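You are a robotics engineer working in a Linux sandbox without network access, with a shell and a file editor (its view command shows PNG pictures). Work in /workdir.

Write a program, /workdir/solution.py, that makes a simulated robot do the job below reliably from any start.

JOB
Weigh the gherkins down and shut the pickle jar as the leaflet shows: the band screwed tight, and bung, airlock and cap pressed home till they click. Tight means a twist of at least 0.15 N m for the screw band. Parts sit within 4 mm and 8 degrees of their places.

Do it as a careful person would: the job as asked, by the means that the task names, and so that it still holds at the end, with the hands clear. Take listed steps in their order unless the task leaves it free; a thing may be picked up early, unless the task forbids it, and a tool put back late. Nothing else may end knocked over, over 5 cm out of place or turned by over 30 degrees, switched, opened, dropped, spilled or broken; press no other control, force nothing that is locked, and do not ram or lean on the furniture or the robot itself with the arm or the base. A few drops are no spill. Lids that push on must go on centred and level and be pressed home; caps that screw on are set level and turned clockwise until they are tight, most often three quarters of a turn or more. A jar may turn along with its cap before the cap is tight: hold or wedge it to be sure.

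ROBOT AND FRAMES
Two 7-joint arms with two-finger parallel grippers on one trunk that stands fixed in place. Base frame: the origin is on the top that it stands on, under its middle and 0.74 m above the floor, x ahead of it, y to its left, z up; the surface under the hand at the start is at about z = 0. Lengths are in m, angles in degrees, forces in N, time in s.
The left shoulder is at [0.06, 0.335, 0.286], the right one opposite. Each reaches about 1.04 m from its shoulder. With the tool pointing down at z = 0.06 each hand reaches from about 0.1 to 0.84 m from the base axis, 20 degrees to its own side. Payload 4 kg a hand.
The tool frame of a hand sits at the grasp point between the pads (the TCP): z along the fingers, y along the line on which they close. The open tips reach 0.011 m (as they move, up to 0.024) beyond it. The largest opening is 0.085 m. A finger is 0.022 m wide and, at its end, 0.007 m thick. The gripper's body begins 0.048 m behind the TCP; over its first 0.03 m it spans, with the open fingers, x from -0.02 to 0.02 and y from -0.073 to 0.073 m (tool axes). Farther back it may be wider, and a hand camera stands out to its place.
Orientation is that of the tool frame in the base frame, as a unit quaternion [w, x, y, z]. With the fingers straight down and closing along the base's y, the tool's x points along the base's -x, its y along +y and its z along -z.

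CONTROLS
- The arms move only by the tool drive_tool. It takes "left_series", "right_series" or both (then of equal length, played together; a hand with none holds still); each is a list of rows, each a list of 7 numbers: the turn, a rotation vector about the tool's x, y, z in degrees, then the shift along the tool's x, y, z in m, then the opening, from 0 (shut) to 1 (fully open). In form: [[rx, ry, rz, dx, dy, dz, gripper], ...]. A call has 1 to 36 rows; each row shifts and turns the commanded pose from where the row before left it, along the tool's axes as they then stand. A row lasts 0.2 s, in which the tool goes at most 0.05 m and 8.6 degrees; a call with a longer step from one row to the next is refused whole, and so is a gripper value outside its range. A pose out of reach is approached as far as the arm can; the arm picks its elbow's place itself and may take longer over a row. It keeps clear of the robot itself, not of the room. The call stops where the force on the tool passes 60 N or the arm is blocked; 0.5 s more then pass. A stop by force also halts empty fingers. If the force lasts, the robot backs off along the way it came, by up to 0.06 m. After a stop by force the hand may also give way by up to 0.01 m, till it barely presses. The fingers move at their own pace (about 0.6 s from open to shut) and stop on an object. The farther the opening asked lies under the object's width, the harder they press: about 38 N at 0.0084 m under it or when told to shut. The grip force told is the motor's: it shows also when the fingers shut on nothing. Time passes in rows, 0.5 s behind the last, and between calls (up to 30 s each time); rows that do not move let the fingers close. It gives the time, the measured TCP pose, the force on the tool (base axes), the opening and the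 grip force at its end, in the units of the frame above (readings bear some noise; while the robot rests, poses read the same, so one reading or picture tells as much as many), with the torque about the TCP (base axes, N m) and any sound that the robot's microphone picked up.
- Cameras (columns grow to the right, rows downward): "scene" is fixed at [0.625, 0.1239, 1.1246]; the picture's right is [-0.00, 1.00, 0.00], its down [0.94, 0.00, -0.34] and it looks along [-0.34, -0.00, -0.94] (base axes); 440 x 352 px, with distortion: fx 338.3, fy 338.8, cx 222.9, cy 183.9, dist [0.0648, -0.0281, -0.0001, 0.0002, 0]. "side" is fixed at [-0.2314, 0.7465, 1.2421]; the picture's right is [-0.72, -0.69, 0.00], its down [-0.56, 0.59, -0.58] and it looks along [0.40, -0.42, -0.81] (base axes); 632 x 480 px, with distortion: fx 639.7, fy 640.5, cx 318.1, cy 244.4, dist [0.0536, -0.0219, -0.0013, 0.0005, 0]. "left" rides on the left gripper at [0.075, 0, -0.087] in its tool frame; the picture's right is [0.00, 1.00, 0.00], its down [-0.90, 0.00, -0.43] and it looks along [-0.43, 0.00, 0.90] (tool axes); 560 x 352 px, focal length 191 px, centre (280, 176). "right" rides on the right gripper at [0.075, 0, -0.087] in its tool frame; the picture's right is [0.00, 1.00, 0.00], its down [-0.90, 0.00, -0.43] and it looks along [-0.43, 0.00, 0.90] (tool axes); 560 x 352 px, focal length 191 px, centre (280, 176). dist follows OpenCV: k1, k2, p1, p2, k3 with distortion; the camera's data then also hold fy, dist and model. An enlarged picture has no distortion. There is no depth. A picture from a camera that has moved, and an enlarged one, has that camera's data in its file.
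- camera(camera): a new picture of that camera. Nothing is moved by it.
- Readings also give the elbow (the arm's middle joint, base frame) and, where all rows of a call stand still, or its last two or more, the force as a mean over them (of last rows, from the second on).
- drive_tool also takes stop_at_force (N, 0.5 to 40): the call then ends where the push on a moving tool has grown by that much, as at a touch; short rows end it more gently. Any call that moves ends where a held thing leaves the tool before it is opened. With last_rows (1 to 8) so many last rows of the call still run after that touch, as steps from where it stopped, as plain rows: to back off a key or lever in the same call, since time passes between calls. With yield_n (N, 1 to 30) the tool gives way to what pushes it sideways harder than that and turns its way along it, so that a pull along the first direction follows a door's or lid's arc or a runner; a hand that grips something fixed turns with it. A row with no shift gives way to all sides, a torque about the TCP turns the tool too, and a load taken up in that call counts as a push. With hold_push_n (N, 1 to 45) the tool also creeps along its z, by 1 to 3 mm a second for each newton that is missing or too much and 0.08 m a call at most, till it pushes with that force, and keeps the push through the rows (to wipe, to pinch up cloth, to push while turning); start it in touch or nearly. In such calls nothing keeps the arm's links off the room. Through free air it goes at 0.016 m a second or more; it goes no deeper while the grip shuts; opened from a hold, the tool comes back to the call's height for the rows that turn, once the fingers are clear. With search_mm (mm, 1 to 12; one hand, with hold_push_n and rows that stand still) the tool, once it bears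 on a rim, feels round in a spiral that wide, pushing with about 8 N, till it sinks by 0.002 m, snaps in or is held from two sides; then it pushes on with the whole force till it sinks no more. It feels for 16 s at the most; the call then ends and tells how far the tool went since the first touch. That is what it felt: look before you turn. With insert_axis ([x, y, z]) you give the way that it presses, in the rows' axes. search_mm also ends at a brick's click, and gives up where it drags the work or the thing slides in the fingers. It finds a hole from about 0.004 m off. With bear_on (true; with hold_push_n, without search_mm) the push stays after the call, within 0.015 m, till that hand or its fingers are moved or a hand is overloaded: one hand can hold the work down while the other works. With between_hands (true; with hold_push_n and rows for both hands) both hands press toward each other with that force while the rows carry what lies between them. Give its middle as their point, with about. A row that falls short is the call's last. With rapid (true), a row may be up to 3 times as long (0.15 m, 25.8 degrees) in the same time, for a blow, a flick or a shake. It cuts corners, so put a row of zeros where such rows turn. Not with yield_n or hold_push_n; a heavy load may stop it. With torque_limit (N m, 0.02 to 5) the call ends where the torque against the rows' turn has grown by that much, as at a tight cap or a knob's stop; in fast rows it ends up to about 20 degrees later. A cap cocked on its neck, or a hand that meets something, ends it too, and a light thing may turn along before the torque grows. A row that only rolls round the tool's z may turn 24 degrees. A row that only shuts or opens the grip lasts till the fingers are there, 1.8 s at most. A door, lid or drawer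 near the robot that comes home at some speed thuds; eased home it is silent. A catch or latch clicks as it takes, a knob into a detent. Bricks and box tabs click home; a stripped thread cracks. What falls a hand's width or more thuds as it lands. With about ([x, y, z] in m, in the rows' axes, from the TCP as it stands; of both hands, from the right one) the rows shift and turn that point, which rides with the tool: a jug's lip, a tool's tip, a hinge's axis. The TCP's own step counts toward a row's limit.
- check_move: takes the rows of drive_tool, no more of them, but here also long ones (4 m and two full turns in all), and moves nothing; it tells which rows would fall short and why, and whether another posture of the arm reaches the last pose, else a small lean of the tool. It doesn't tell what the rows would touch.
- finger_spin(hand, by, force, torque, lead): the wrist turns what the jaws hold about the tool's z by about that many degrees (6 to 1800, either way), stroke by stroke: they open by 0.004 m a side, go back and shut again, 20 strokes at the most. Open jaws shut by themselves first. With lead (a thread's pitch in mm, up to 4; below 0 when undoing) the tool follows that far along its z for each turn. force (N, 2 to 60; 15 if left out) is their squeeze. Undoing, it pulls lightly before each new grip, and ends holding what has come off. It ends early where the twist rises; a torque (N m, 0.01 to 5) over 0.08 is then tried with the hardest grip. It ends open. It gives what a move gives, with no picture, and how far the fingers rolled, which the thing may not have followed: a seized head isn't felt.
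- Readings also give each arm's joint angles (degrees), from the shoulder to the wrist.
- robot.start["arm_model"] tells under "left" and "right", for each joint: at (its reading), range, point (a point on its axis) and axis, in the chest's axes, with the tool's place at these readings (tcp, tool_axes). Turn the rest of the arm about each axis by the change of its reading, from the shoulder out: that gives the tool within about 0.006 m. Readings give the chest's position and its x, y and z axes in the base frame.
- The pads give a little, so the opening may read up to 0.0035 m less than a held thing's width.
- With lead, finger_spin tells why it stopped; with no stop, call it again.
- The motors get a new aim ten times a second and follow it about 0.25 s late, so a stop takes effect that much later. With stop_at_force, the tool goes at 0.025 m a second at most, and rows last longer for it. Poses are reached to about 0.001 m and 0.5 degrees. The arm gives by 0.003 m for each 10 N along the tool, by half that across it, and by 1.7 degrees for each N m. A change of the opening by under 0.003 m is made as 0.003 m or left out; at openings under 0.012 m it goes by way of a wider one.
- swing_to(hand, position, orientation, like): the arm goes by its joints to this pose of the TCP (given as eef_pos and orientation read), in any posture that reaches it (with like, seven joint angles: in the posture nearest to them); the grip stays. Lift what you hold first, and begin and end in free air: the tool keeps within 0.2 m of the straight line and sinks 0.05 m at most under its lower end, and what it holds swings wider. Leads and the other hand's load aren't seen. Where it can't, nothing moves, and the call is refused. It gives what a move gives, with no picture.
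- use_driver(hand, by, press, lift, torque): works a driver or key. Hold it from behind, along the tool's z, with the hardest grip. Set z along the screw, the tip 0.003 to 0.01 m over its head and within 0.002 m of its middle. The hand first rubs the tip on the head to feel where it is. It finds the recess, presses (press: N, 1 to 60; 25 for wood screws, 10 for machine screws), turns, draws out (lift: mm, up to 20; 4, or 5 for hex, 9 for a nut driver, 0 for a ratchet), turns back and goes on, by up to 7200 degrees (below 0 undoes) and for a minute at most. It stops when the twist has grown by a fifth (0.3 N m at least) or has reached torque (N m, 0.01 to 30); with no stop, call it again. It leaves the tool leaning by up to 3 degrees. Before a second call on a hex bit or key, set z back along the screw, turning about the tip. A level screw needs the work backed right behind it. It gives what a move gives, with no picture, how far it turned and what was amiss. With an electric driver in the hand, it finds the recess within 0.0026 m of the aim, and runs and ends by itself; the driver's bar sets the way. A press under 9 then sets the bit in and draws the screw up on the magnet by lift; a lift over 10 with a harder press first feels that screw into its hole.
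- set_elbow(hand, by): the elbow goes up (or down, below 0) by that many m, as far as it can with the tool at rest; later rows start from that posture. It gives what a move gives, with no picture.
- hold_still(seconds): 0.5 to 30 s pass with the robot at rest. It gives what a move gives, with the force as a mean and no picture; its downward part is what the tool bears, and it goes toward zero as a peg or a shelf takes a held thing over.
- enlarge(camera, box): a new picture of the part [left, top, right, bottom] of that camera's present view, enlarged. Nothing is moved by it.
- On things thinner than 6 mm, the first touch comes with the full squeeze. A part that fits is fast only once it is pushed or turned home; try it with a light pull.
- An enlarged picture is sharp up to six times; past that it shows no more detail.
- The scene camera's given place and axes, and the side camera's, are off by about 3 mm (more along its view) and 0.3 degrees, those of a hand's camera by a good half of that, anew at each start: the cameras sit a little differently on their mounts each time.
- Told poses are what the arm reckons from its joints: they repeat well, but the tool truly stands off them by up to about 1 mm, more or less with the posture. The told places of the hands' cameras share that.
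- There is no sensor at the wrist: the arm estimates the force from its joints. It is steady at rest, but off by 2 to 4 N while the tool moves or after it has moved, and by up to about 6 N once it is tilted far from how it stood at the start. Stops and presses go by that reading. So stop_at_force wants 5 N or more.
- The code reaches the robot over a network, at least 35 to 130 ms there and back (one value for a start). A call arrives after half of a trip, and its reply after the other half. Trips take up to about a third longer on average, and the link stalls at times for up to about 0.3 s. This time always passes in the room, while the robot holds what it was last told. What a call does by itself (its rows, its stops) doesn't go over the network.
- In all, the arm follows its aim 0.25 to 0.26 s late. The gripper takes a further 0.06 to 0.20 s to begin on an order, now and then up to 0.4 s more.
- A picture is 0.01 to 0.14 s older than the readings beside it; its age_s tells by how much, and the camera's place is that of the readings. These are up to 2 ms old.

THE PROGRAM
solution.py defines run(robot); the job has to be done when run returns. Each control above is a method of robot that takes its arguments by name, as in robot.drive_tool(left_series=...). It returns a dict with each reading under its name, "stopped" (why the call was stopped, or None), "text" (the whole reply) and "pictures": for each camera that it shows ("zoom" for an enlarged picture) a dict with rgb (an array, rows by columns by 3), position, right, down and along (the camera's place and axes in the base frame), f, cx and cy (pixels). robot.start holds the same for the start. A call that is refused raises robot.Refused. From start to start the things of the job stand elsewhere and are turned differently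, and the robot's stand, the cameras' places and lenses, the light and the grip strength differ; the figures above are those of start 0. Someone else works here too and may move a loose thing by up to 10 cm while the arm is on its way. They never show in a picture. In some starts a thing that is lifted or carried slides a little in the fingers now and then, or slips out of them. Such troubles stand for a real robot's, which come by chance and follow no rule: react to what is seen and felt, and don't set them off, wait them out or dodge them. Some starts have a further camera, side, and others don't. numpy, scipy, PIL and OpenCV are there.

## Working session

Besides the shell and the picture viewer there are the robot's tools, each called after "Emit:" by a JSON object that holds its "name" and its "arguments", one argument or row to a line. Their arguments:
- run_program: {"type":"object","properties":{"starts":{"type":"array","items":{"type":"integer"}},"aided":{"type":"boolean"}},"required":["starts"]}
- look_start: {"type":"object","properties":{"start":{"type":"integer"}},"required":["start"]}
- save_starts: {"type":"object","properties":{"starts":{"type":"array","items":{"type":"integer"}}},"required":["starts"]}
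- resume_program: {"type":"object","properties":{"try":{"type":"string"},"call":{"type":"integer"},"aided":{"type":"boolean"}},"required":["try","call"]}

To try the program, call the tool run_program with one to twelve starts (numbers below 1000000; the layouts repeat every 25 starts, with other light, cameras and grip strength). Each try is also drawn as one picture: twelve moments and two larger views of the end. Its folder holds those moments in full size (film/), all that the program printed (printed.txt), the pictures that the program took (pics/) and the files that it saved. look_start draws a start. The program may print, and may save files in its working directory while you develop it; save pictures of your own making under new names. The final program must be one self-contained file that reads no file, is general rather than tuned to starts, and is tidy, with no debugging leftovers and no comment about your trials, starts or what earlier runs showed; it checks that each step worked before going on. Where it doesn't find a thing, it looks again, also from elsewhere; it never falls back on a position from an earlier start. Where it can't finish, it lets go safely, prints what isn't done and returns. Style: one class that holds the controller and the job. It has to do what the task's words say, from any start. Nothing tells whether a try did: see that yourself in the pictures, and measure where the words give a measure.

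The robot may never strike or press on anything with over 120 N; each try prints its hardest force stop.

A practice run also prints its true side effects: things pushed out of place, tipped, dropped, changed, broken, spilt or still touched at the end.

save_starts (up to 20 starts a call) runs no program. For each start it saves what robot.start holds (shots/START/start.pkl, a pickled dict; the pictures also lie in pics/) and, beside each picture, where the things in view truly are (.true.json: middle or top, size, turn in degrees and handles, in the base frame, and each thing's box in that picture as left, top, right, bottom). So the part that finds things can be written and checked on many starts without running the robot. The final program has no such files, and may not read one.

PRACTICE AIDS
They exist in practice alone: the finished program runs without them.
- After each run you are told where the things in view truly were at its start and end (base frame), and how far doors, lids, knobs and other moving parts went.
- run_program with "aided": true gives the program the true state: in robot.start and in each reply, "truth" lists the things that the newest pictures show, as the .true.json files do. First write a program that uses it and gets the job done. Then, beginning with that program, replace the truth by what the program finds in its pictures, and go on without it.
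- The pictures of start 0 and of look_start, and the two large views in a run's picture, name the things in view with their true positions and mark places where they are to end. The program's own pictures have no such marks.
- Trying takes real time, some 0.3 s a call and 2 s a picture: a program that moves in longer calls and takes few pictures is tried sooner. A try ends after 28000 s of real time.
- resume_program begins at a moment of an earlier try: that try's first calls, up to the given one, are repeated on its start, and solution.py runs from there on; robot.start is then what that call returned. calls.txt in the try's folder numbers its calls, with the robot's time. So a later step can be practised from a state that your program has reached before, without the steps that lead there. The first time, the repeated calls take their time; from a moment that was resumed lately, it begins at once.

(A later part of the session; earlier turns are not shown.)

```bash
cd /workdir && cat src/c_parts.py && cat dev/wrap.py
```

```text
# ---------------------------------------------------------------- the things
# Every part has its origin under its middle, as it stands when it is fitted;
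# a weight has it on the axis of the jar.

LEAFLET_FACE = shift(y=-0.096) @ rot(0, 63)
SHAPES = {
    "jar": mesh(lathe([(60.85, 158), (60.85, 172.1), (52, 172.1), (52, 175.1), (48.8, 175.1), (48.8, 158)]),
                lathe([(0, 124.2), (48.1, 124.2), (48.1, 124.3), (0, 124.3)]), glass=True),
    "grid": mesh(lathe([(0, 0), (47.15, 0), (47.15, 4.3), (7, 4.3), (7, 36), (0, 36)], 1.0)),
    "weight": mesh(prism(segment(45, 8), 0, 15.1), block(19.45, 28.55, -15.5, 15.5, 14, 31.7)),
    "seal": mesh(lathe([(56, 0), (60.85, 0), (60.85, 3.5), (52.7, 3.5), (52.7, 0), (56, 0)], 0.3)),
    "lid": mesh(lathe([(8.2, 5), (8.2, 0), (47, 0), (47, 9.2), (60.55, 9.2), (60.55, 13.3), (16.8, 13.3), (16.8, 25),
                       (8.2, 25), (8.2, 5)], 0.25)),
    "band": mesh(lathe([(63, 10), (63, 0), (65.75, 0), (65.75, 26), (51.8, 26), (51.8, 23), (63, 23), (63, 10)], 0.8),
                 block(50, 73.4, -5.8, 5.8, 26, 46, 1.1), block(-73.4, -50, -5.8, 5.8, 26, 46, 1.1)),
    "bung": mesh(lathe([(4.8, 10), (4.8, 0), (6.7, 0), (8, 4), (8, 13), (13.95, 13), (13.95, 21.6), (4.8, 21.6),
                        (4.8, 10)])),
    "cup": mesh(lathe([(0, 0), (3.9, 0), (3.9, 17), (16.8, 17), (16.8, 51), (20.4, 51), (20.4, 53), (16.8, 53),
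                       (16.8, 61.6), (14.8, 61.6), (14.8, 20), (0, 20)])),
    "float": mesh(lathe([(0, 0), (10.45, 0), (10.45, 29), (5.95, 29), (5.95, 43.9), (0, 43.9)], 0.85)),
    "cap": mesh(lathe([(0, 20), (18.5, 20), (18.5, 0), (20.7, 0), (20.7, 22.4), (0, 22.4)], 0.55)),
    "cross": mesh(block(-70, 70, -7, 7, 0, 12), block(-7, 7, -70, 70, 0, 12)),
    "rack": mesh(block(-60, 60, -28, 28, 0, 20)),
    "leaflet": mesh(apply(LEAFLET_FACE, block(-210, 210, 0, 297, -1, 0))),
}
PAD = [(-10.9, -26.3), (10.9, -26.3), (10.9, 6.6), (9.6, 9.6), (6.6, 10.9), (-6.6, 10.9), (-9.6, 9.6), (-10.9, 6.6)]
OPEN_PADS = mesh(*(apply(rot(2, side) @ rot(0, 90), prism(PAD, *layer))
                   for side in (0, 180) for layer in ((42.54, 44.07), (44.07, 49.18))))
BRINE = mesh(lathe([(0, 124), (48, 124), (48, 125), (0, 125)]))
LEAFLET_BODY = mesh(apply(LEAFLET_FACE, block(-218, 218, -8, 305, -1, 6)), block(-218, 218, 30, 105, 0, 260),
                    block(-218, 218, -96, 105, 0, 1))
JAR_BODY = mesh(lathe([(70, 0), (70, 140), (61, 158), (61, 172), (52, 175), (49, 175), (49, 125), (0, 125)]))
BODIES = {**SHAPES, "jar": JAR_BODY, "leaflet": LEAFLET_BODY}
CLOUDS = {kind: cloud(shape, 0.013 if kind == "leaflet" else 0.007) for kind, shape in BODIES.items()}
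MIDDLES = {kind: (shape.corners.min(0) + shape.corners.max(0)) / 2 for kind, shape in BODIES.items()}
RADII = {kind: np.linalg.norm(shape.corners - MIDDLES[kind], axis=1).max() for kind, shape in BODIES.items()}

# Log of red over green, of blue over green and of brightness over the picture's; spread of the first two, of the last.
COLOURS = {
    "jar": (0.0, -0.6, -0.05, 0.22, 0.6), "grid": (0.0, -0.04, 0.35, 0.09, 0.3),
    "weight": (0.03, -0.03, -0.25, 0.07, 0.5), "seal": (0.76, -0.6, 0.3, 0.25, 0.7),
    "lid": (0.05, -0.1, 0.35, 0.09, 0.3), "band": (-0.5, -0.47, -0.3, 0.2, 0.8),
    "bung": (0.04, -0.02, -1.0, 0.12, 0.4), "cup": (-0.05, 0.0, 0.1, 0.06, 0.4),
    "float": (0.23, -1.05, 0.1, 0.3, 0.7), "cap": (0.98, -0.15, 0.2, 0.26, 0.7),
    "cross": (0.3, -0.43, 0.1, 0.15, 0.6), "rack": (0.28, -0.42, 0.1, 0.15, 0.6),
    "leaflet": (0.07, -0.12, 0.25, 0.08, 0.4),
}

# The ways in which a thing comes to rest: its pose, the height of its outline and the period of its turn.
UPRIGHT = np.eye(4)
RESTS = {
    "jar": [(UPRIGHT, 0.1245, 0)], "grid": [(UPRIGHT, 0.003, 0)], "weight": [(shift(x=-0.024), 0.011, 360)],
    "seal": [(UPRIGHT, 0.003, 0)], "lid": [(UPRIGHT, 0.012, 0)], "band": [(UPRIGHT, 0.024, 180)],
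    "bung": [(UPRIGHT, 0.019, 0)], "cup": [(shift(z=0.0183) @ rot(1, 84.2) @ shift(z=-0.031), 0.018, 360)],
    "float": [(UPRIGHT, 0.022, 0)], "cap": [(UPRIGHT, 0.018, 0)],
    "cross": [(UPRIGHT, 0.01, 90)], "rack": [(UPRIGHT, 0.018, 180)],
}


# The leaflet's steps. For each kind of part: what it is centred on, the heights of its foot where it first
# meets the jar, where it can be let go at the latest and where it is home, and the most that the tool may lean.
STEPS = ("grid", "weight 1", "weight 2", "seal", "lid", "band", "bung", "cup", "float", "cap")
SEATS = {kind: SimpleNamespace(on=on, entry=entry * MM, landed=landed * MM, home=home * MM, lean=most)
         for kind, (on, entry, landed, home, most) in {
             "grid": ("jar", 175, 129, 126, 20), "weight": ("grid", 175, 133, 130, 15),
             "seal": ("jar", 175, 176.5, 172, 20), "lid": ("jar", 176, 171, 168, 30),
             "band": ("lid", 181, 168.5, 165, 30), "bung": ("lid", 193, 187, 180, 30),
             "cup": ("bung", 202.5, 194, 186, 85), "float": ("bung", 248, 223, 213, 15),
             "cap": ("bung", 248, 244, 239.5, 30)}.items()}

# Push fits: the height of the face to press on, and the opening that sets the finger tips on it.
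PUSH_FITS = {"bung": (0.022, 0.0), "cup": (0.062, 0.026), "cap": (0.023, 0.0)}
BAND_LEAD, BAND_DOWN = 0.006, 0.161


def kind_of(name):
    return name.split()[0]


def pinch(place, width, tilt):
    """Tool pose that has the lowest corners of the pads at a place, closes along its y and leans by tilt."""
    corner = 0.0066 * np.clip(tilt / 30, -1, 1)
    rise = 0.0043 + (0.0066 - abs(corner)) * abs(np.sin(np.radians(tilt)))
    return place @ shift(z=rise) @ rot(1, tilt) @ TOOL_DOWN @ shift(x=corner, z=0.0043 - tip_reach(width))


def list_grasps(kind):
    """The ways to hold a part: tool poses in its frame, widths, costs, and whether it can be fitted so."""
    places = {
        "grid": [(spin @ shift(z=0.016), 0.014, 0) for spin in spins()],
        "weight": [(shift(0.024, 0, 0.023) @ rot(2, turn), 0.010, 0) for turn in (90, 270)]
        + [(shift(0.024, 0, 0.019) @ spin, 0.032, np.inf) for spin in spins(2)],
        "seal": [(spin @ shift(0.057, 0, 0.0007) @ rot(2, turn), 0.009, 0) for spin in spins() for turn in (90, 270)],
        "lid": [(spin @ shift(z=0.0155), 0.034, 0) for spin in spins()],
        "band": [(spin @ shift(0.062, 0, 0.029) @ rot(2, turn), width, cost) for spin in spins(2)
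                 for turn, width, cost in ((0, 0.012, 0), (180, 0.012, 0), (90, 0.024, 3), (270, 0.024, 3))]
        + [(spin @ shift(0.059, 0, 0.012) @ rot(2, turn), 0.014, np.inf)
           for spin in spins() if abs(spin[1, 0]) > 0.4 for turn in (90, 270)],
        "bung": [(spin @ shift(z=0.0135), 0.028, 0) for spin in spins()],
        "float": [(spin @ shift(z=0.033), 0.012, 0) for spin in spins()],
        "cap": [(spin @ shift(z=0.008), 0.042, 0) for spin in spins()],
    }
    if kind == "cup":
        grasps = []
        for tilt in range(40, 90, 5):
            level = 0.051 - (0.011 + 0.009 * np.cos(np.radians(tilt))) / np.sin(np.radians(tilt))
            tool = shift(z=level) @ rot(1, -tilt) @ TOOL_DOWN @ shift(z=0.009 - tip_reach(0.034))
            grasps += [(tool @ rot(2, turn), 0.034, cost + 0.15 * abs(tilt - 55), True)
                       for turn, cost in ((0, 0), (180, 10))]
    else:
        grasps = [(pinch(place, width, tilt), width, min(cost, 5) + 0.3 * abs(tilt),
                   cost < np.inf and abs(tilt) <= SEATS[kind].lean)
                  for place, width, cost in places[kind] for tilt in range(-55, 56, 5)]
    return SimpleNamespace(**dict(zip(("tool", "width", "cost", "fits"), map(np.array, zip(*grasps)))))


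GRASPS = {kind: list_grasps(kind) for kind in SEATS}


def tube(radius, length):
    return mesh(lathe([(0, 0), *((radius, z) for z in np.linspace(0, length, 8)), (0, length)])[:, ::4])


def hand_model(tool, opening):
    """The fingers and the palm, a little too large."""
    tip, half = tip_reach(opening) / MM, opening / MM / 2
    skins = [block(-24, 24, -62, 62, -90, -46)]
    for side in (rot(2, 0), rot(2, 180)):
        skins += [apply(side, skin) for skin in (
            block(-12, 12, half - 0.3, half + 8.5, tip - 39, tip + 1),
            block(-15, 15, half + 4, half + 15, tip - 50, tip - 6),
            block(-21, 21, half * 0.6 + 3, half + 30, -50, tip - 38))]
    return [(mesh(*skins), tool)]


def arm_model(hand, joints):
    """The foot and the links of an arm."""
    elbow, wrist, _ = arm_frames(hand, joints)
    return [(tube(53, 340), shift(*SHOULDER[hand][:2])), (tube(60, 440), elbow @ rot(0, 180)),
            (tube(56, 340), wrist @ rot(0, 180))]


POST = [(tube(56, 110), np.eye(4)), (tube(32, 900), shift(x=0.01) @ rot(1, -14))]

# Places of the hand cameras for a look over the table: x, y to the hand's own side, z, and the forward lean.
SURVEYS = ([(0.24, 0.2, 0.46, 0), (0.44, 0.24, 0.5, 25)], [(0.3, 0.38, 0.46, 3), (0.52, 0.06, 0.5, 30)],
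           [(0.3, 0.04, 0.5, -5), (0.46, 0.34, 0.52, 15)])
SEARCH_ORDER = ("jar", "band", "seal", "cap", "rack", "cross", "lid", "grid", "bung", "float", "weight 1", "weight 2",
                "cup")
LEAST_SCORE = {**dict.fromkeys(RESTS, 0.33), "cross": 0.18, "float": 0.15, "cup": 0.18}
LEAST_SUPPORT = 0.45
STAND_OFF = 0.075


# ======== DEV ONLY
import sys, json, time, traceback, pickle
from PIL import Image
_out=sys.stdout; _log=open('log.txt','w',buffering=1)
np.set_printoptions(precision=1,suppress=True,linewidth=200)
J=PickleJarJob; D=SimpleNamespace(n=0,pic=0,truth={},job=None,depth=0,t0=time.process_time(),start={})
NAMES={'pressing grid':'grid','rubber seal':'seal','jar lid':'lid','screw band':'band','rubber bung':'bung','airlock cup':'cup','airlock float':'float','airlock cap':'cap','seal holder':'cross','airlock holder':'rack','pickle jar':'jar','leaflet':'leaflet','marble weight':'weight'}
def L(*a): print(f"{D.n:4d}",' '*D.depth,*a,file=_log)
def P(p): return 'None' if p is None else f"({p[0,3]*1e3:.1f},{p[1,3]*1e3:.1f},{p[2,3]*1e3:.1f} y{heading(p[:,0]):.0f} t{lean(p):.1f})"
def TR(k): return ' '.join(f"T({t['centre'][0]*1e3:.0f},{t['centre'][1]*1e3:.0f},{t['centre'][2]*1e3:.0f} f{t['foot_top_z'][0]*1e3:.0f} y{t['yaw']:.0f} t{t['tilt']})" for t in D.truth.get(k,[]))
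def F(x):
    if isinstance(x,np.ndarray) and x.shape==(4,4): return P(x)
    if isinstance(x,(float,np.floating)): return f"{x:.4g}"
    if isinstance(x,tuple): return '('+','.join(map(F,x))+')'
    if isinstance(x,(str,int,bool,np.bool_,np.integer,type(None))): return str(x)
    return '.'
_call=J.call
def call(s,control,**a):
    D.job=s
    try: r=_call(s,control,**a)
    except s.robot.Refused as e: D.n+=1; L('REFUSED',control,str(e)[:200]); raise
    D.n+=1
    if r.get('truth') and control in('enlarge','camera'):
        D.truth={}
        for t in r['truth']: D.truth.setdefault(NAMES[t['name']],[]).append(t)
    ex=[l[:150] for l in r['text'].split('\n') if not l.startswith(('left','right','chest','t:','taken','stopped in row')) and 'of its own' not in l and control!='enlarge']
    if r['stopped'] and 'as much as was asked' not in r['stopped']: ex.append(r['stopped'][:200])
    if ex: L('  >>',control,ex)
    if control=='enlarge':
        D.pic=D.n; pic=r['pictures']['zoom']; Image.fromarray(pic['rgb']).save(f'v{D.n}.png',compress_level=1)
        json.dump({**{k:(v.tolist() if hasattr(v,'tolist') else v) for k,v in pic.items() if k!='rgb'},'tool':{h:s.tool(h).tolist() for h in HANDS},'q':{h:s.joints(h).tolist() for h in HANDS},'w':{h:s.readings[h+'_opening'] for h in HANDS},'cal':s.camera_error[a['camera']].tolist(),'truth':r.get('truth'),'held':s.held and [s.held.name,s.held.pose.tolist()],'built':{k:v.tolist() for k,v in s.built.items()},'loose':{k:v.tolist() for k,v in s.loose.items()}},open(f'v{D.n}.json','w'))
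    if control in('drive_tool','swing_to'):
        h=a.get('hand') or [k for k in a if k.endswith('series')][0][:-7]
        L('   .',control[:5],h[0],P(s.tool(h)),'F',s.force(h),'w%.1f'%(s.readings[h+'_opening']*1e3),'STOP' if r['stopped'] else '',np.round(s.joints(h)).astype(int) if control=='swing_to' else 'Mz%.2f'%s.readings[h+'_wrist_torque'][2])
    return r
J.call=call
_fit=fit
def fit(views,model,frame,doubt):
    m,su=_fit(views,model,frame,doubt); L('   f v%d'%D.pic,doubt,'su %.2f'%su,between(frame,m@frame)*[1e3,1e3,1e3,1,1,1]); return m,su
def hook(name,after=None):
    f=getattr(J,name)
    def g(s,*a,**k):
        if name in('fit_part','tighten'): pickle.dump({k:v for k,v in vars(s).items() if k not in('robot','readings')},open(f'state{D.n}.pkl','wb'))
        if name in('fit_part','pick','lower','search','put_aside','press','tighten','twist'): L('{',name,*map(F,a))
        D.depth+=1
        try: r=f(s,*a,**k)
        finally: D.depth-=1
        L('=',name,*[x for x in a if isinstance(x,str)],'->',F(r),after(s,*a) if after else ''); return r
    setattr(J,name,g)
for n in('fit_part','pick','lower','put_aside','press','tighten','twist','close_on','calibrate','plan','sits'): hook(n)
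hook('survey',lambda s:' '.join(k+P(v) for k,v in {**s.built,**s.loose}.items()))
hook('search',lambda s,n,w:P(s.loose[n]))
hook('measure',lambda s,h,n:P(s.loose[n])+TR(kind_of(n)))
hook('measure_hold',lambda s:s.held.name+P(s.tool(s.held.hand)@s.held.pose)+TR(kind_of(s.held.name)))
hook('sight',lambda s,*a:P(s.built['jar'])+TR('jar'))
hook('inspect',lambda s,h,n,e:TR(kind_of(n)))
hook('feel',lambda s,*a,**k:P(s.tool(s.held.hand)@s.held.pose) if s.held else '')
_cand=J.candidates
def cand(s,views,name,*a):
    r=_cand(s,views,name,*a); L('   c',name,[(round(sc,2),np.round(p[:2,3]*1e3).tolist()) for sc,p in r[:2]]); return r
J.candidates=cand
_route=J.route
def route(s,h,q):
    r=_route(s,h,q)
    if r is None: L('NO ROUTE',h,s.joints(h),q,s.clearance(h)(np.array([s.joints(h),q]))*1e3)
    return r
J.route=route
def run(robot):
    job=J(robot)
    try: job.run()
    except Exception: traceback.print_exc(file=_log); print(traceback.format_exc()[-500:])
    L('END',job.done,'t',job.readings['t'],'cpu',time.process_time()-D.t0)
```

```bash
cd /workdir && cat src/d_vision.py src/b_mesh.py
```

```text
# ---------------------------------------------------------------- seeing
# A model is a list of (shape, pose).

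def make_view(picture, correction):
    """A picture with its camera, a smoothed grey scale for each colour and its log colour ratios."""
    pose = shift(*picture["position"])
    pose[:3, :3] = np.array([picture["right"], picture["down"], picture["along"]]).T
    rgb = np.asarray(picture["rgb"], np.float32)
    smooth = cv2.GaussianBlur(rgb, (0, 0), 1.0) + 8
    red, green, blue = np.moveaxis(smooth, -1, 0)
    bright = smooth.max(2)
    return SimpleNamespace(
        pose=pose @ correction, size=rgb.shape[1::-1], clear=np.ones_like(bright),
        lens=np.array([[picture["f"], 0, picture["cx"] - 0.5], [0, picture["f"], picture["cy"] - 0.5], [0, 0, 1]]),
        tone=cv2.GaussianBlur(16 * np.sqrt(rgb), (0, 0), 0.9),
        colour=np.log(np.dstack([red / green, blue / green, bright / np.median(bright)])))


def project(view, points):
    seen = apply(np.linalg.inv(view.pose), points) @ view.lens.T
    return seen[..., :2] / np.maximum(seen[..., 2:], 0.001)


def paint(size, polygons):
    mask = np.zeros(size[::-1], np.float32)
    for polygon in np.round(16 * np.clip(polygons, -20000, 20000)).astype(np.int32):
        cv2.fillConvexPoly(mask, polygon, 1.0, shift=4)
    return mask


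def cover(view, model):
    """Mask of the pixels that a model takes up."""
    quads = np.concatenate([apply(pose, shape.quads) for shape, pose in model] + [np.zeros((0, 4, 3))])
    ahead = (apply(np.linalg.inv(view.pose), quads)[..., 2] > 0.01).all(1)
    return paint(view.size, project(view, quads[ahead]))


def without(view, model, margin=3):
    """The same view with a model's pixels left out."""
    blocked = cv2.dilate(cover(view, model), np.ones((2 * margin + 1,) * 2))
    return SimpleNamespace(**{**vars(view), "clear": view.clear * (1 - blocked)})


def heightened(view):
    """The same view with enough contrast to show clear plastic."""
    warmth = cv2.GaussianBlur(view.colour[..., 0] - view.colour[..., 1], (0, 0), 0.8)
    return SimpleNamespace(**{**vars(view), "tone": np.dstack([2.5 * view.tone, 900 * warmth])})


def sample(image, pixels):
    """Values of an image at rows of points; zero outside it."""
    return cv2.remap(image, np.clip(pixels, -9, 9999).astype(np.float32), None, cv2.INTER_LINEAR)


def likeness(view, kind):
    """How well each pixel fits a thing's colour, from 0 to 1. The clear cup only greys the table round about."""
    if kind == "cup":
        warmth = np.clip(128 + 200 * (view.colour[..., 0] - view.colour[..., 1]), 0, 255).astype(np.uint8)
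        window = 2 * int(min(0.06 * view.lens[0, 0] / view.pose[2, 3], 120)) + 1
        greying = (warmth.astype(np.float32) - cv2.medianBlur(warmth, window)) / 200
        return np.clip(np.minimum(greying / 0.08, (0.4 - greying) / 0.1), 0, 1)
    *typical, hue_spread, light_spread = COLOURS[kind]
    off = (view.colour - typical) / [hue_spread, hue_spread, light_spread]
    return np.exp(-0.5 * (off ** 2).sum(2)).astype(np.float32)


def hidden(eye, points, model):
    """Which points lie behind the opaque shapes of a model."""
    rays = points - eye
    behind = np.zeros(len(points), bool)
    for shape, pose in model:
        if shape.glass:
            continue
        quads, normals = apply(pose, shape.quads) - eye, shape.normals @ pose[:3, :3].T
        height = (quads[:, 0] * normals).sum(1)
        quads, normals, height = quads[height < 0], normals[height < 0], height[height < 0]
        crossing = height / np.minimum(rays @ normals.T, -1e-12)
        hit = crossing < 1 - 0.6 * MM / np.linalg.norm(rays, axis=1, keepdims=True)
        for i in range(4):
            hit &= rays @ np.cross(quads[:, i - 1], quads[:, i]).T <= 1e-15
        behind |= hit.any(1)
    return behind


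def visible_edges(view, model):
    """Points on the edges that the camera sees, their normals in the picture, and weights."""
    eye = view.pose[:3, 3]
    ends, weights = [], []
    for shape, pose in model:
        facing = ((apply(np.linalg.inv(pose), eye) - shape.quads[:, 0]) * shape.normals).sum(1) > 0
        first, second = facing[shape.edges[:, 2]], facing[shape.edges[:, 3]]
        chosen = (first != second) | (shape.crease & (first | shape.glass))
        ends.append(apply(pose, shape.corners[shape.edges[chosen, :2]]))
        weights.append(np.where(first != second, 1.0, 0.4)[chosen])
    ends, weights = np.concatenate(ends), np.concatenate(weights)
    along = np.diff(project(view, ends), axis=1)[:, 0]
    length = np.clip(np.linalg.norm(along, axis=1), 1e-6, 600)
    total = np.cumsum(length)
    marks = np.arange(0, total[-1], max(4.0, total[-1] / 1600))
    edge = np.searchsorted(total, marks)
    points = ends[edge, 1] + ((total[edge] - marks) / length[edge])[:, None] * (ends[edge, 0] - ends[edge, 1])
    normals = along[edge, ::-1] * [1, -1] / (np.linalg.norm(along[edge], axis=1, keepdims=True) + 1e-9)
    pixels, weights = project(view, points), weights[edge]
    keep = sample(view.clear, pixels[None])[0] > 0.99
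    keep[keep] = ~hidden(eye, points[keep], model)
    outline = keep & (weights == 1)
    if outline.any():
        keep &= outline | (cKDTree(pixels[outline]).query(pixels)[0] > 4)
    return points[keep], normals[keep], weights[keep]


def edge_profiles(view, pixels, normals, reach):
    """Edge strength across each normal, pixel by pixel, and how clearly that edge runs the right way."""
    steps = pixels[:, None] + np.arange(-reach - 1, reach + 2)[:, None] * normals[:, None]
    sideways = normals[:, None, ::-1] * [1.5, -1.5]
    rows = [sample(view.tone, steps + side * sideways) for side in (-1, 0, 1)]
    middle = sum(rows) / 3
    seen = sample(cv2.erode(view.clear, np.ones((5, 5)), borderValue=0), steps)[:, 1:-1] > 0.99
    across = seen * np.linalg.norm(middle[:, 2:] - middle[:, :-2], axis=2) / 2
    aslant = np.linalg.norm(rows[2] - rows[0], axis=2)[:, 1:-1] / 3
    return across, np.maximum(across - 1.5 * aslant, 0) / (across + 3)


def nearest_edges(strength, clarity, width):
    """For each profile, the offset of the best edge near its middle, and how clear that edge is."""
    offsets = np.arange(strength.shape[1]) - strength.shape[1] // 2
    peak = (strength >= np.roll(strength, 1, 1)) & (strength > np.roll(strength, -1, 1))
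    peak[:, [0, -1]] = False
    merit = peak * clarity * strength ** 0.25 * np.exp(-0.5 * (offsets / width) ** 2)
    row, best = np.arange(len(merit)), np.clip(merit.argmax(1), 1, len(offsets) - 2)
    before, top, after = (strength[row, best + i] for i in (-1, 0, 1))
    fine = np.clip(0.5 * (before - after) / np.minimum(before - 2 * top + after, -1e-6), -0.5, 0.5)
    return offsets[best] + fine, (peak * clarity)[row, best]


def fit(views, model, frame, doubt):
    """The motion that lays a model's edges on those of the pictures, and the share of them found.

    doubt gives how far the model may be off along (in millimetres) and about the axes of frame. A random
    search that narrows step by step finds the right edges, and least squares then settle on them.
    """
    doubt = np.array(doubt, float) * ([MM] * 3 + [1] * 3)
    random = np.random.default_rng(0)
    state, support = np.zeros(6), 0.0

    def motion(value):
        return frame @ screw(value * doubt) @ np.linalg.inv(frame)

    for spread in (1.0, 0.4, 0.0, 0.0):
        moved = motion(state)
        nudges = [motion(state + 0.01 * unit) @ np.linalg.inv(moved) for unit in np.eye(6)]
        edges, slope, weights = [], [], []
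        for view in views:
            points, normals, weight = visible_edges(view, [(shape, moved @ pose) for shape, pose in model])
            if len(points) >= 20:
                pixels = project(view, points)
                edges.append((view, pixels, normals))
                weights.append(weight)
                slope.append(np.stack([((project(view, apply(nudge, points)) - pixels) * normals).sum(1) / 0.01
                                       for nudge in nudges], 1))
        if not edges:
            return moved, 0.0
        slope, weights = np.concatenate(slope), np.concatenate(weights)
        typical = spread * np.sqrt((slope ** 2).sum(1).mean())
        reach = int(np.clip(4 * typical, 5, 120))
        strength, clarity = np.concatenate([edge_profiles(*edge, reach) for edge in edges], 1).astype(np.float32)
        step = np.zeros(6)
        if spread:
            scatter = spread * np.eye(6)
            for blur in np.geomspace(max(typical / 5, 1), 1, 7):
                soft = cv2.GaussianBlur(clarity, (2 * int(3 * blur) + 1, 1), blur) * np.sqrt(blur)
                tries = step + random.normal(size=(600, 6)) @ scatter.T
                landing = np.clip(np.round(tries @ slope.T).astype(int) + reach, 0, 2 * reach)
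                score = soft[np.arange(len(slope)), landing] @ weights / weights.sum()
                best = tries[np.argsort(0.004 * ((state + tries) ** 2).sum(1) - score)[:30]]
                step = best[:8].mean(0)
                scatter = np.linalg.cholesky(1.5 * np.cov(best.T) + 1e-5 * np.eye(6))
        else:
            offset, clear = nearest_edges(strength, clarity, 2.0)
            for _ in range(8):
                miss = offset - slope @ step
                trust = 0.2 * weights * clear / (1 + (miss / 0.8) ** 2)
                step += np.linalg.solve(slope.T @ (trust[:, None] * slope) + np.eye(6),
                                        slope.T @ (trust * miss) - state - step)
            support = ((clear > 0.15) & (np.abs(offset - slope @ step) < 1.5)) @ weights / weights.sum()
        state = state + step
    return motion(state), support


def direction_field(image):
    """Edges as vectors at twice their angle, so that both signs of an edge count alike, and their power."""
    dx, dy = (cv2.Sobel(image, cv2.CV_32F, *order, scale=0.125).reshape(*image.shape[:2], -1)
              for order in ((1, 0), (0, 1)))
    return np.dstack([(dx * dx - dy * dy).sum(2), (2 * dx * dy).sum(2)]), (dx * dx + dy * dy).sum(2)


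def from_above(views, kind, corner, size, pitch, height):
    """Edge directions, colour likeness and the number of views, over a level plane."""
    total = np.zeros((size[1], size[0], 4), np.float32)
    plane = np.array([[pitch, 0, corner[0]], [0, pitch, corner[1]], [0, 0, height], [0, 0, 1]])
    for view in views:
        mapping = view.lens @ np.linalg.inv(view.pose)[:3] @ plane
        tone, like, seen = (cv2.warpPerspective(layer, mapping, size, flags=cv2.INTER_LINEAR | cv2.WARP_INVERSE_MAP)
                            for layer in (view.tone, likeness(view, kind), view.clear))
        depth = mapping[2, 0] * np.arange(size[0]) + mapping[2, 1] * np.arange(size[1])[:, None] + mapping[2, 2]
        seen = cv2.erode(seen, np.ones((5, 5))) * (depth > 0.02)
        field, power = direction_field(cv2.GaussianBlur(tone, (0, 0), 1.0))
        total += np.dstack([field / (power + 4)[..., None], like, np.ones_like(like)]) * seen[..., None]
    total[..., :3] /= np.maximum(total[..., 3:], 1)
    return cv2.split(total)


def match(layer, stamp):
    return cv2.filter2D(layer, -1, stamp, borderType=cv2.BORDER_CONSTANT)


def spot(views, kind, rest, middle, half, pitch, floor=0.0):
    """Likely places of a thing that rests in one way, best first, as (score, pose).

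    The pictures are laid flat on the level of its outline, and outline and colour are matched there.
    """
    pose, level, period = rest
    size = tuple(int(2 * extent / pitch) for extent in half)
    corner = np.array(middle[:2]) - half
    *field, like, _ = from_above(views, kind, corner, size, pitch, floor + level)
    quads = apply(pose, (BRINE if kind == "jar" else SHAPES[kind]).quads)
    radius = int(np.linalg.norm(quads[..., :2], axis=2).max() / pitch) + 6
    best, turn = np.zeros(size[::-1], np.float32), np.zeros(size[::-1])
    for yaw in np.arange(0, period, min(np.degrees(4 / radius) + 1, 10)) if period else [0]:
        stamp = paint((2 * radius + 1,) * 2, apply(rot(2, yaw), quads)[..., :2] / pitch + radius)
        edges, power = direction_field(cv2.GaussianBlur(stamp, (0, 0), 1.2))
        line_score = sum(match(field[i], edges[..., i] / power.sum()) for i in (0, 1))
        around = cv2.dilate(stamp, np.ones((11, 11))) - cv2.dilate(stamp, np.ones((5, 5)))
        fill_score = match(like, stamp / stamp.sum() - 0.7 * around / around.sum())
        score = np.maximum(line_score, 0) * np.sqrt(np.maximum(fill_score, 0))
        turn[score > best] = yaw
        best = np.maximum(best, score)
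    found = []
    for _ in range(4):
        row, column = np.unravel_index(best.argmax(), best.shape)
        place = shift(*(corner + pitch * np.array([column, row])), floor)
        found.append((float(best[row, column]), place @ rot(2, turn[row, column]) @ pose))
        cv2.circle(best, (int(column), int(row)), int(0.7 * radius), 0, -1)
    return found


def spot_leaflet(views):
    """Score and pose of the leaflet: a leaning sheet with paper colour within its outline and none around it."""
    pitch, corner, size, radius = 0.008, np.array([0.0, -0.7]), (140, 175), 38
    across = np.arange(-0.256, 0.26, 0.004)
    levels = []
    for up in (-0.025, 0.02, 0.08, 0.15, 0.22, 0.275, 0.32):
        points = apply(LEAFLET_FACE, np.c_[across, 0 * across + up, 0 * across])
        inside = (np.abs(across) < 0.21) & (0 < up < 0.297)
        like = from_above(views, "leaflet", corner, size, pitch, max(points[0, 2], 0))[2]
        levels.append((points, np.where(inside, 1.0, -1.5), like))
    best = (0.0, np.eye(4))
    for yaw in range(0, 360, 3):
        score = 0
        for points, votes, like in levels:
            stamp = np.zeros((2 * radius + 1,) * 2, np.float32)
            columns, rows = np.round(apply(rot(2, yaw), points)[:, :2] / pitch + radius).astype(int).T
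            np.add.at(stamp, (rows, columns), votes / (4 * len(across)))
            score = score + match(like, stamp)
        row, column = np.unravel_index(score.argmax(), score.shape)
        if score[row, column] > best[0]:
            best = (float(score[row, column]), shift(*(corner + pitch * np.array([column, row]))) @ rot(2, yaw))
    return best


def gherkin_heading(view, jar):
    """Direction in which the gherkins lie at the surface of the brine."""
    size, pitch = 160, 0.0005
    along, across, *_ = from_above([view], "jar", jar[:2, 3] - size * pitch / 2, (size, size), pitch, 0.126)
    inside = cv2.circle(np.zeros((size, size), np.uint8), (size // 2, size // 2), size // 2, 1, -1) > 0
    field = along[inside] + 1j * across[inside]
    mean = field.sum()
    for _ in range(5):
        mean = (field * np.exp(-0.5 * (np.angle(field / mean) / 0.5) ** 2)).sum()
    return np.degrees(np.angle(mean)) / 2 + 90


# ---------------------------------------------------------------- shapes
# A skin is a stack of rings of points, given in millimetres, from below upward.

def bevelled(outline, bevel):
    """An open outline with its left-hand corners cut off."""
    outline = np.array(outline, float)
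    points = [outline[0]]
    for before, corner, after in zip(outline, outline[1:], outline[2:]):
        a, b = (side / np.linalg.norm(side) for side in (corner - before, after - corner))
        sharp = bevel and a[0] * b[1] - a[1] * b[0] > 0.9
        points += [corner - bevel * a, corner + bevel * b] if sharp else [corner]
    return points + [outline[-1]]


def lathe(profile, bevel=0.0):
    """Skin swept by a profile of (radius, height) points."""
    angle = np.arange(48) * np.pi / 24
    return MM * np.array([np.c_[r * np.cos(angle), r * np.sin(angle), np.full(48, z)]
                          for r, z in bevelled(profile, bevel)])


def prism(outline, bottom, top, bevel=0.0):
    """Upright skin over a convex outline that runs anticlockwise."""
    outline = np.array(outline, float)
    side = np.roll(outline, -1, 0) - outline
    normal = side[:, ::-1] * [1, -1] / np.linalg.norm(side, axis=1, keepdims=True)
    previous = np.roll(normal, 1, 0)
    inner = outline - bevel * (normal + previous) / (1 + (normal * previous).sum(1, keepdims=True))
    middle = np.broadcast_to(outline.mean(0), outline.shape)
    flanks = [(outline, bottom + bevel), (outline, top - bevel)] if bevel else []
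    rings = [(middle, bottom), (inner, bottom), *flanks, (inner, top), (middle, top)]
    return MM * np.array([np.c_[ring, np.full(len(ring), z)] for ring, z in rings])


def block(x0, x1, y0, y1, bottom, top, bevel=0.0):
    corners = [(x0, 0.5 * (y0 + y1)), (x0, y0), (x1, y0), (x1, y1), (x0, y1), (x0, 0.5 * (y0 + y1))]
    return prism(bevelled(corners, bevel * 0.99)[1:-1], bottom, top, bevel)


def segment(radius, cut):
    angle = np.linspace(-1, 1, 21) * np.arccos(cut / radius)
    return radius * np.c_[np.cos(angle), np.sin(angle)]


def mesh(*skins, glass=False):
    """Corners, faces and edges of skins; every edge knows the two faces that meet in it."""
    faces, edges, corner_count, face_count = [], [], 0, 0
    for skin in skins:
        rings, sides = skin.shape[:2]
        here = corner_count + np.arange(rings * sides).reshape(rings, sides)
        beside = np.roll(here, -1, 1)
        face = face_count + np.arange((rings - 1) * sides).reshape(rings - 1, sides)
        faces.append(np.stack([here[:-1], beside[:-1], beside[1:], here[1:]], -1).reshape(-1, 4))
        edges.append(np.stack([here[1:-1], beside[1:-1], face[:-1], face[1:]], -1).reshape(-1, 4))
        edges.append(np.stack([here[:-1], here[1:], face, np.roll(face, 1, 1)], -1).reshape(-1, 4))
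        corner_count += here.size
        face_count += face.size
    corners = np.concatenate([skin.reshape(-1, 3) for skin in skins])
    faces, edges = np.concatenate(faces), np.concatenate(edges)
    quads = corners[faces]
    normals = np.cross(quads[:, 2] - quads[:, 0], quads[:, 3] - quads[:, 1])
    normals /= np.linalg.norm(normals, axis=1, keepdims=True) + 1e-15
    crease = (normals[edges[:, 2]] * normals[edges[:, 3]]).sum(1) < 0.85
    return SimpleNamespace(corners=corners, quads=quads, normals=normals, edges=edges, crease=crease, glass=glass)


def cloud(shape, spacing=0.007):
    """Points spread over the surface of a shape."""
    points = []
    for a, b, c, d in shape.quads:
        u, v = (np.linspace(0, 1, int(length / spacing) + 2)
                for length in (max(np.linalg.norm(b - a), np.linalg.norm(c - d)), np.linalg.norm(d - a)))
        u, v = u[:, None, None], v[:, None]
        points.append(((a + u * (b - a)) * (1 - v) + (d + u * (c - d)) * v).reshape(-1, 3))
    points = np.concatenate(points)
    return points[np.unique(np.round(points / spacing), axis=0, return_index=True)[1]]
```

```bash
cd /workdir && cat src/a_geom.py; cat dev/off.py; cat tmp/mont.py
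```

```text
"""Weighs the gherkins down and shuts the pickle jar, as its leaflet shows.

Lengths are in metres unless a name or a note says millimetres, angles are in
degrees, and poses are 4 x 4 matrices in the robot's base frame.
"""
import heapq
from types import SimpleNamespace

import cv2
import numpy as np
from scipy.spatial import cKDTree
from scipy.spatial.transform import Rotation

MM = 0.001
HANDS = ("left", "right")
OTHER = {"left": "right", "right": "left"}


# ---------------------------------------------------------------- geometry

def rot(axis, degrees):
    """Turn about axis 0, 1 or 2; an array of angles gives an array of poses."""
    angle = np.radians(np.asarray(degrees, float))
    pose = np.broadcast_to(np.eye(4), angle.shape + (4, 4)).copy()
    i, j = (axis + 1) % 3, (axis + 2) % 3
    pose[..., i, i] = pose[..., j, j] = np.cos(angle)
    pose[..., j, i] = np.sin(angle)
    pose[..., i, j] = -np.sin(angle)
    return pose


def shift(x=0.0, y=0.0, z=0.0):
    pose = np.eye(4)
    pose[:3, 3] = x, y, z
    return pose


def screw(step):
    """Pose from a shift and a rotation vector in degrees."""
    pose = shift(*step[:3])
    pose[:3, :3] = cv2.Rodrigues(np.radians(np.asarray(step[3:], float)))[0]
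    return pose


def between(a, b):
    """Shift and rotation vector that lead from pose a to pose b, in a's axes."""
    step = np.linalg.inv(a) @ b
    turn = Rotation.from_matrix(step[:3, :3]).as_rotvec(degrees=True)
    return np.r_[step[:3, 3], turn]


def line(a, b, pace=0.04, turn=7.0):
    """Evenly spaced poses on the straight way from a to b, without a."""
    step = between(a, b)
    count = int(max(np.linalg.norm(step[:3]) / pace, np.linalg.norm(step[3:]) / turn)) + 1
    return [a @ screw(step * (i + 1) / count) for i in range(count)]


def apply(pose, points):
    return np.asarray(points) @ pose[:3, :3].T + pose[:3, 3]


def wrap(degrees, period=360.0):
    return (degrees + period / 2) % period - period / 2


def heading(vector):
    return np.degrees(np.arctan2(vector[1], vector[0]))


def lean(pose):
    """Angle between a pose's z axis and straight up."""
    return np.degrees(np.arccos(np.clip(pose[2, 2], -1, 1)))


def spins(count=24):
    return rot(2, np.arange(count) * 360 / count)


def circle(pose, radius, count=24):
    return (pose @ spins(count) @ [radius, 0, 0, 1])[:, :3]


def apart(a, b):
    """Distance between two poses, seen from above."""
    return float(np.hypot(*(a[:2, 3] - b[:2, 3])))


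# ---------------------------------------------------------------- the robot

SHOULDER = {"left": np.array([0.06, 0.335, 0.286]), "right": np.array([0.06, -0.335, 0.286])}
JOINT_SIGNS = {"left": np.array([-1, 1, 1, 1, 1, 1, 1]), "right": np.array([1, 1, -1, 1, -1, 1, -1])}
UPPER_ARM, FOREARM, HAND_LENGTH = 0.4208, 0.3143, 0.3095
JOINT_LOW = np.array([-150, -60, -90, 20, -140, 12, -168])
JOINT_HIGH = np.array([150, 110, 90, 142, 140, 113, 168])
PARKED = np.array([0.0, -30, 0, 90, 0, 100, 0])
FULL_OPENING = 0.085
TOOL_DOWN = rot(1, 180)
CAMERA_MOUNT = shift(0.075, 0, -0.0877) @ rot(1, -25.5) @ rot(2, 90)
HAND_LENS = np.array([[191.2, 0, 280], [0, 191.2, 176], [0, 0, 1]])
HAND_PICTURE = (560, 352)


def arm_frames(hand, joints):
    """Elbow, wrist and tool poses for joint angles that all count about +z or +y."""
    q = np.moveaxis(np.asarray(joints, float), -1, 0)
    elbow = shift(*SHOULDER[hand]) @ rot(2, q[0]) @ rot(1, q[1]) @ rot(2, q[2]) @ shift(z=UPPER_ARM)
    wrist = elbow @ rot(1, q[3]) @ rot(2, q[4]) @ shift(z=FOREARM)
    return elbow, wrist, wrist @ rot(1, q[5]) @ rot(2, q[6] + 180) @ shift(z=HAND_LENGTH)


def arm_joints(hand, tool):
    """Joint angles that put the tool at these poses with the elbow straight up."""
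    tool = np.asarray(tool)
    x, y, z = np.moveaxis(tool[..., :3, 3] - HAND_LENGTH * tool[..., :3, 2] - SHOULDER[hand], -1, 0)
    cosine = (x * x + y * y + z * z - UPPER_ARM ** 2 - FOREARM ** 2) / (2 * UPPER_ARM * FOREARM)
    bend = np.arccos(np.clip(cosine, -1, 1))
    rise = np.arctan2(np.hypot(x, y), z) - np.arctan2(FOREARM * np.sin(bend), UPPER_ARM + FOREARM * np.cos(bend))
    swing = np.arctan2(y, x)
    rest = rot(1, -np.degrees(rise + bend)) @ rot(2, -np.degrees(swing)) @ tool
    return np.degrees(np.stack([
        swing, rise, 0 * rise, bend, np.arctan2(rest[..., 1, 2], rest[..., 0, 2]),
        np.arccos(np.clip(rest[..., 2, 2], -1, 1)), np.arctan2(-rest[..., 2, 1], rest[..., 2, 0])], -1))


def joint_room(joints):
    """Degrees left to the nearest limit; below zero the pose is out of reach."""
    return np.minimum(joints - JOINT_LOW, JOINT_HIGH - joints).min(-1)


def strain(hand, tool):
    """How awkward these tool poses are for an arm; endless where they are out of reach."""
    joints = arm_joints(hand, tool)
    room = joint_room(joints)
    across = np.maximum(-np.sign(SHOULDER[hand][1]) * tool[..., 1, 3], 0)
    awkward = 0.4 * np.maximum(20 - room, 0) + 0.03 * np.abs(joints[..., 4]) + 0.01 * np.abs(joints[..., 6])
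    return np.where(room > 0, awkward + 0.05 * np.maximum(60 - joints[..., 3], 0) + 40 * across, np.inf)


def detours(hand, joints):
    """Postures near a given one that take the hand up or back, out of the way of things."""
    tool = arm_frames(hand, joints)[2]
    tools = [shift(z=up) @ tool for up in (0.06, 0.14, 0.24)] + [tool @ shift(z=-back) for back in (0.06, 0.14)]
    folded = [joints + part * (PARKED - joints) * [0, 1, 1, 1, 1, 1, 0] for part in (0.3, 0.6, 1.0)]
    return [posture for posture in [*arm_joints(hand, np.array(tools)), *folded] if joint_room(posture) > -3]


def tip_reach(opening):
    """How far the finger tips stand out beyond the TCP at this opening."""
    return 0.011 + np.sqrt(0.05715 ** 2 - (opening / 2 - 0.0049) ** 2) - 0.0437


def hand_balls(opening):
    """Balls (x, y, z, radius) that cover the hand, in the tool frame; the pads come first."""
    tip, half = tip_reach(opening), opening / 2
    balls = [(x, side * (half + 0.0035), tip - back, 0.0055)
             for side in (-1, 1) for x in (-0.006, 0.006) for back in (0.0055, 0.016, 0.027)]
    for side in (-1, 1):
        balls += [(0, side * (half + 0.006), tip - 0.044, 0.016),
                  (0, side * (half * 0.8 + 0.02), tip - 0.066, 0.022),
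                  (0, side * (half * 0.2 + 0.044), -0.07, 0.023),
                  (0.05, side * 0.025, -0.165, 0.034)]
    balls += [(0.075, 0, -0.1, 0.032)]
    balls += [(0, 0, -back, 0.048) for back in (0.1, 0.14, 0.18, 0.22, 0.26, 0.31)]
    return np.array(balls)


PAD_BALLS = 12


def arm_balls(hand, joints, carried):
    """Balls that cover the arm in each posture: those given in the tool frame, then the links."""
    elbow, wrist, tool = arm_frames(hand, np.atleast_2d(joints))
    elbow, wrist = elbow[:, None, :3, 3], wrist[:, None, :3, 3]
    along = np.linspace(0.2, 1, 5)[:, None]
    centres = np.concatenate([carried[:, :3] @ tool[:, :3, :3].transpose(0, 2, 1) + tool[:, None, :3, 3],
                              wrist + along * (elbow - wrist),
                              SHOULDER[hand] + along * (elbow - SHOULDER[hand])], 1)
    return centres, np.r_[carried[:, 3], np.full(10, 0.058)]
for _f in('a_geom','b_mesh','c_parts','d_vision'): exec(open(f'/workdir/src/{_f}.py').read())
import json,glob,time,os
from PIL import Image
np.set_printoptions(precision=2,suppress=True,linewidth=170)
NAMES={'pressing grid':'grid','rubber seal':'seal','jar lid':'lid','screw band':'band','rubber bung':'bung','airlock cup':'cup','airlock float':'float','airlock cap':'cap','seal holder':'cross','airlock holder':'rack','pickle jar':'jar','leaflet':'leaflet','marble weight':'weight'}
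def load(f,cal=np.eye(4),mask=True):
    c=json.load(open(f+'.json')); c['rgb']=np.array(Image.open(f+'.png').convert('RGB'))
    v=make_view(c,cal); v.rgb=c['rgb']; v.raw=c
    if 'tool' in c:
        v.hand=min(HANDS,key=lambda h:np.linalg.norm((np.array(c['tool'][h])@CAMERA_MOUNT)[:3,3]-c['position']))
        v.tool=np.array(c['tool'][v.hand]); v.w=c['w'][v.hand]; v=without(v,hand_model(v.tool,v.w)+(POST+sum((arm_model(h,np.array(c['q'][h])) for h in HANDS),[]) if 'q' in c else []),1) if mask else v
    return v
def true_pose(t):
    k=NAMES[t['name']]; P=shift(*t['centre'][:2],max(0,t['foot_top_z'][0]))@rot(2,t['yaw'])
    return k,(P@shift(x=-0.0265) if k=='weight' else P)
def draw(v,model,scale=2,crop=None,mask=False):
    im=cv2.resize(v.rgb,None,fx=scale,fy=scale,interpolation=cv2.INTER_CUBIC)
    P,n,w=visible_edges(v,model); uv=(project(v,P)+0.5)*scale-0.5
    for u,a in zip(uv,w): cv2.circle(im,(int(u[0]*16),int(u[1]*16)),12,(255,0,255) if a==1 else (0,255,255),-1,cv2.LINE_AA,4)
    if mask:
        c,_=cv2.findContours(cv2.resize(1-v.clear,None,fx=scale,fy=scale).astype(np.uint8),cv2.RETR_LIST,1); cv2.drawContours(im,c,-1,(255,255,0))
    if crop and len(uv):
        c=((uv.min(0)+uv.max(0))/2).astype(int); x=int(np.clip(c[0]-crop[0]//2,0,im.shape[1]-crop[0])); y=int(np.clip(c[1]-crop[1]//2,0,im.shape[0]-crop[1])); im=im[y:y+crop[1],x:x+crop[0]]
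    return im
def sheet(ims,cols,name='m'):
    h,w=max(i.shape[0] for i in ims),max(i.shape[1] for i in ims); M=np.zeros((h*((len(ims)+cols-1)//cols),w*cols,3),np.uint8)
    for k,i in enumerate(ims): M[k//cols*h:k//cols*h+i.shape[0],k%cols*w:k%cols*w+i.shape[1]]=i
    Image.fromarray(M).save(f'/workdir/tmp/{name}.png')
import sys, numpy as np
from PIL import Image
def mont(files,cols,out,scale=1):
    ims=[Image.open(f).convert('RGB') for f in files]
    w=max(i.width for i in ims);h=max(i.height for i in ims)
    w=int(w*scale);h=int(h*scale)
    rows=(len(ims)+cols-1)//cols
    M=Image.new('RGB',(w*cols,h*rows))
    for k,i in enumerate(ims):
        M.paste(i.resize((int(i.width*scale),int(i.height*scale)),Image.LANCZOS),((k%cols)*w,(k//cols)*h))
    M.save(out)
if __name__=='__main__':
    mont(sys.argv[4:],int(sys.argv[1]),sys.argv[3],float(sys.argv[2]))
```

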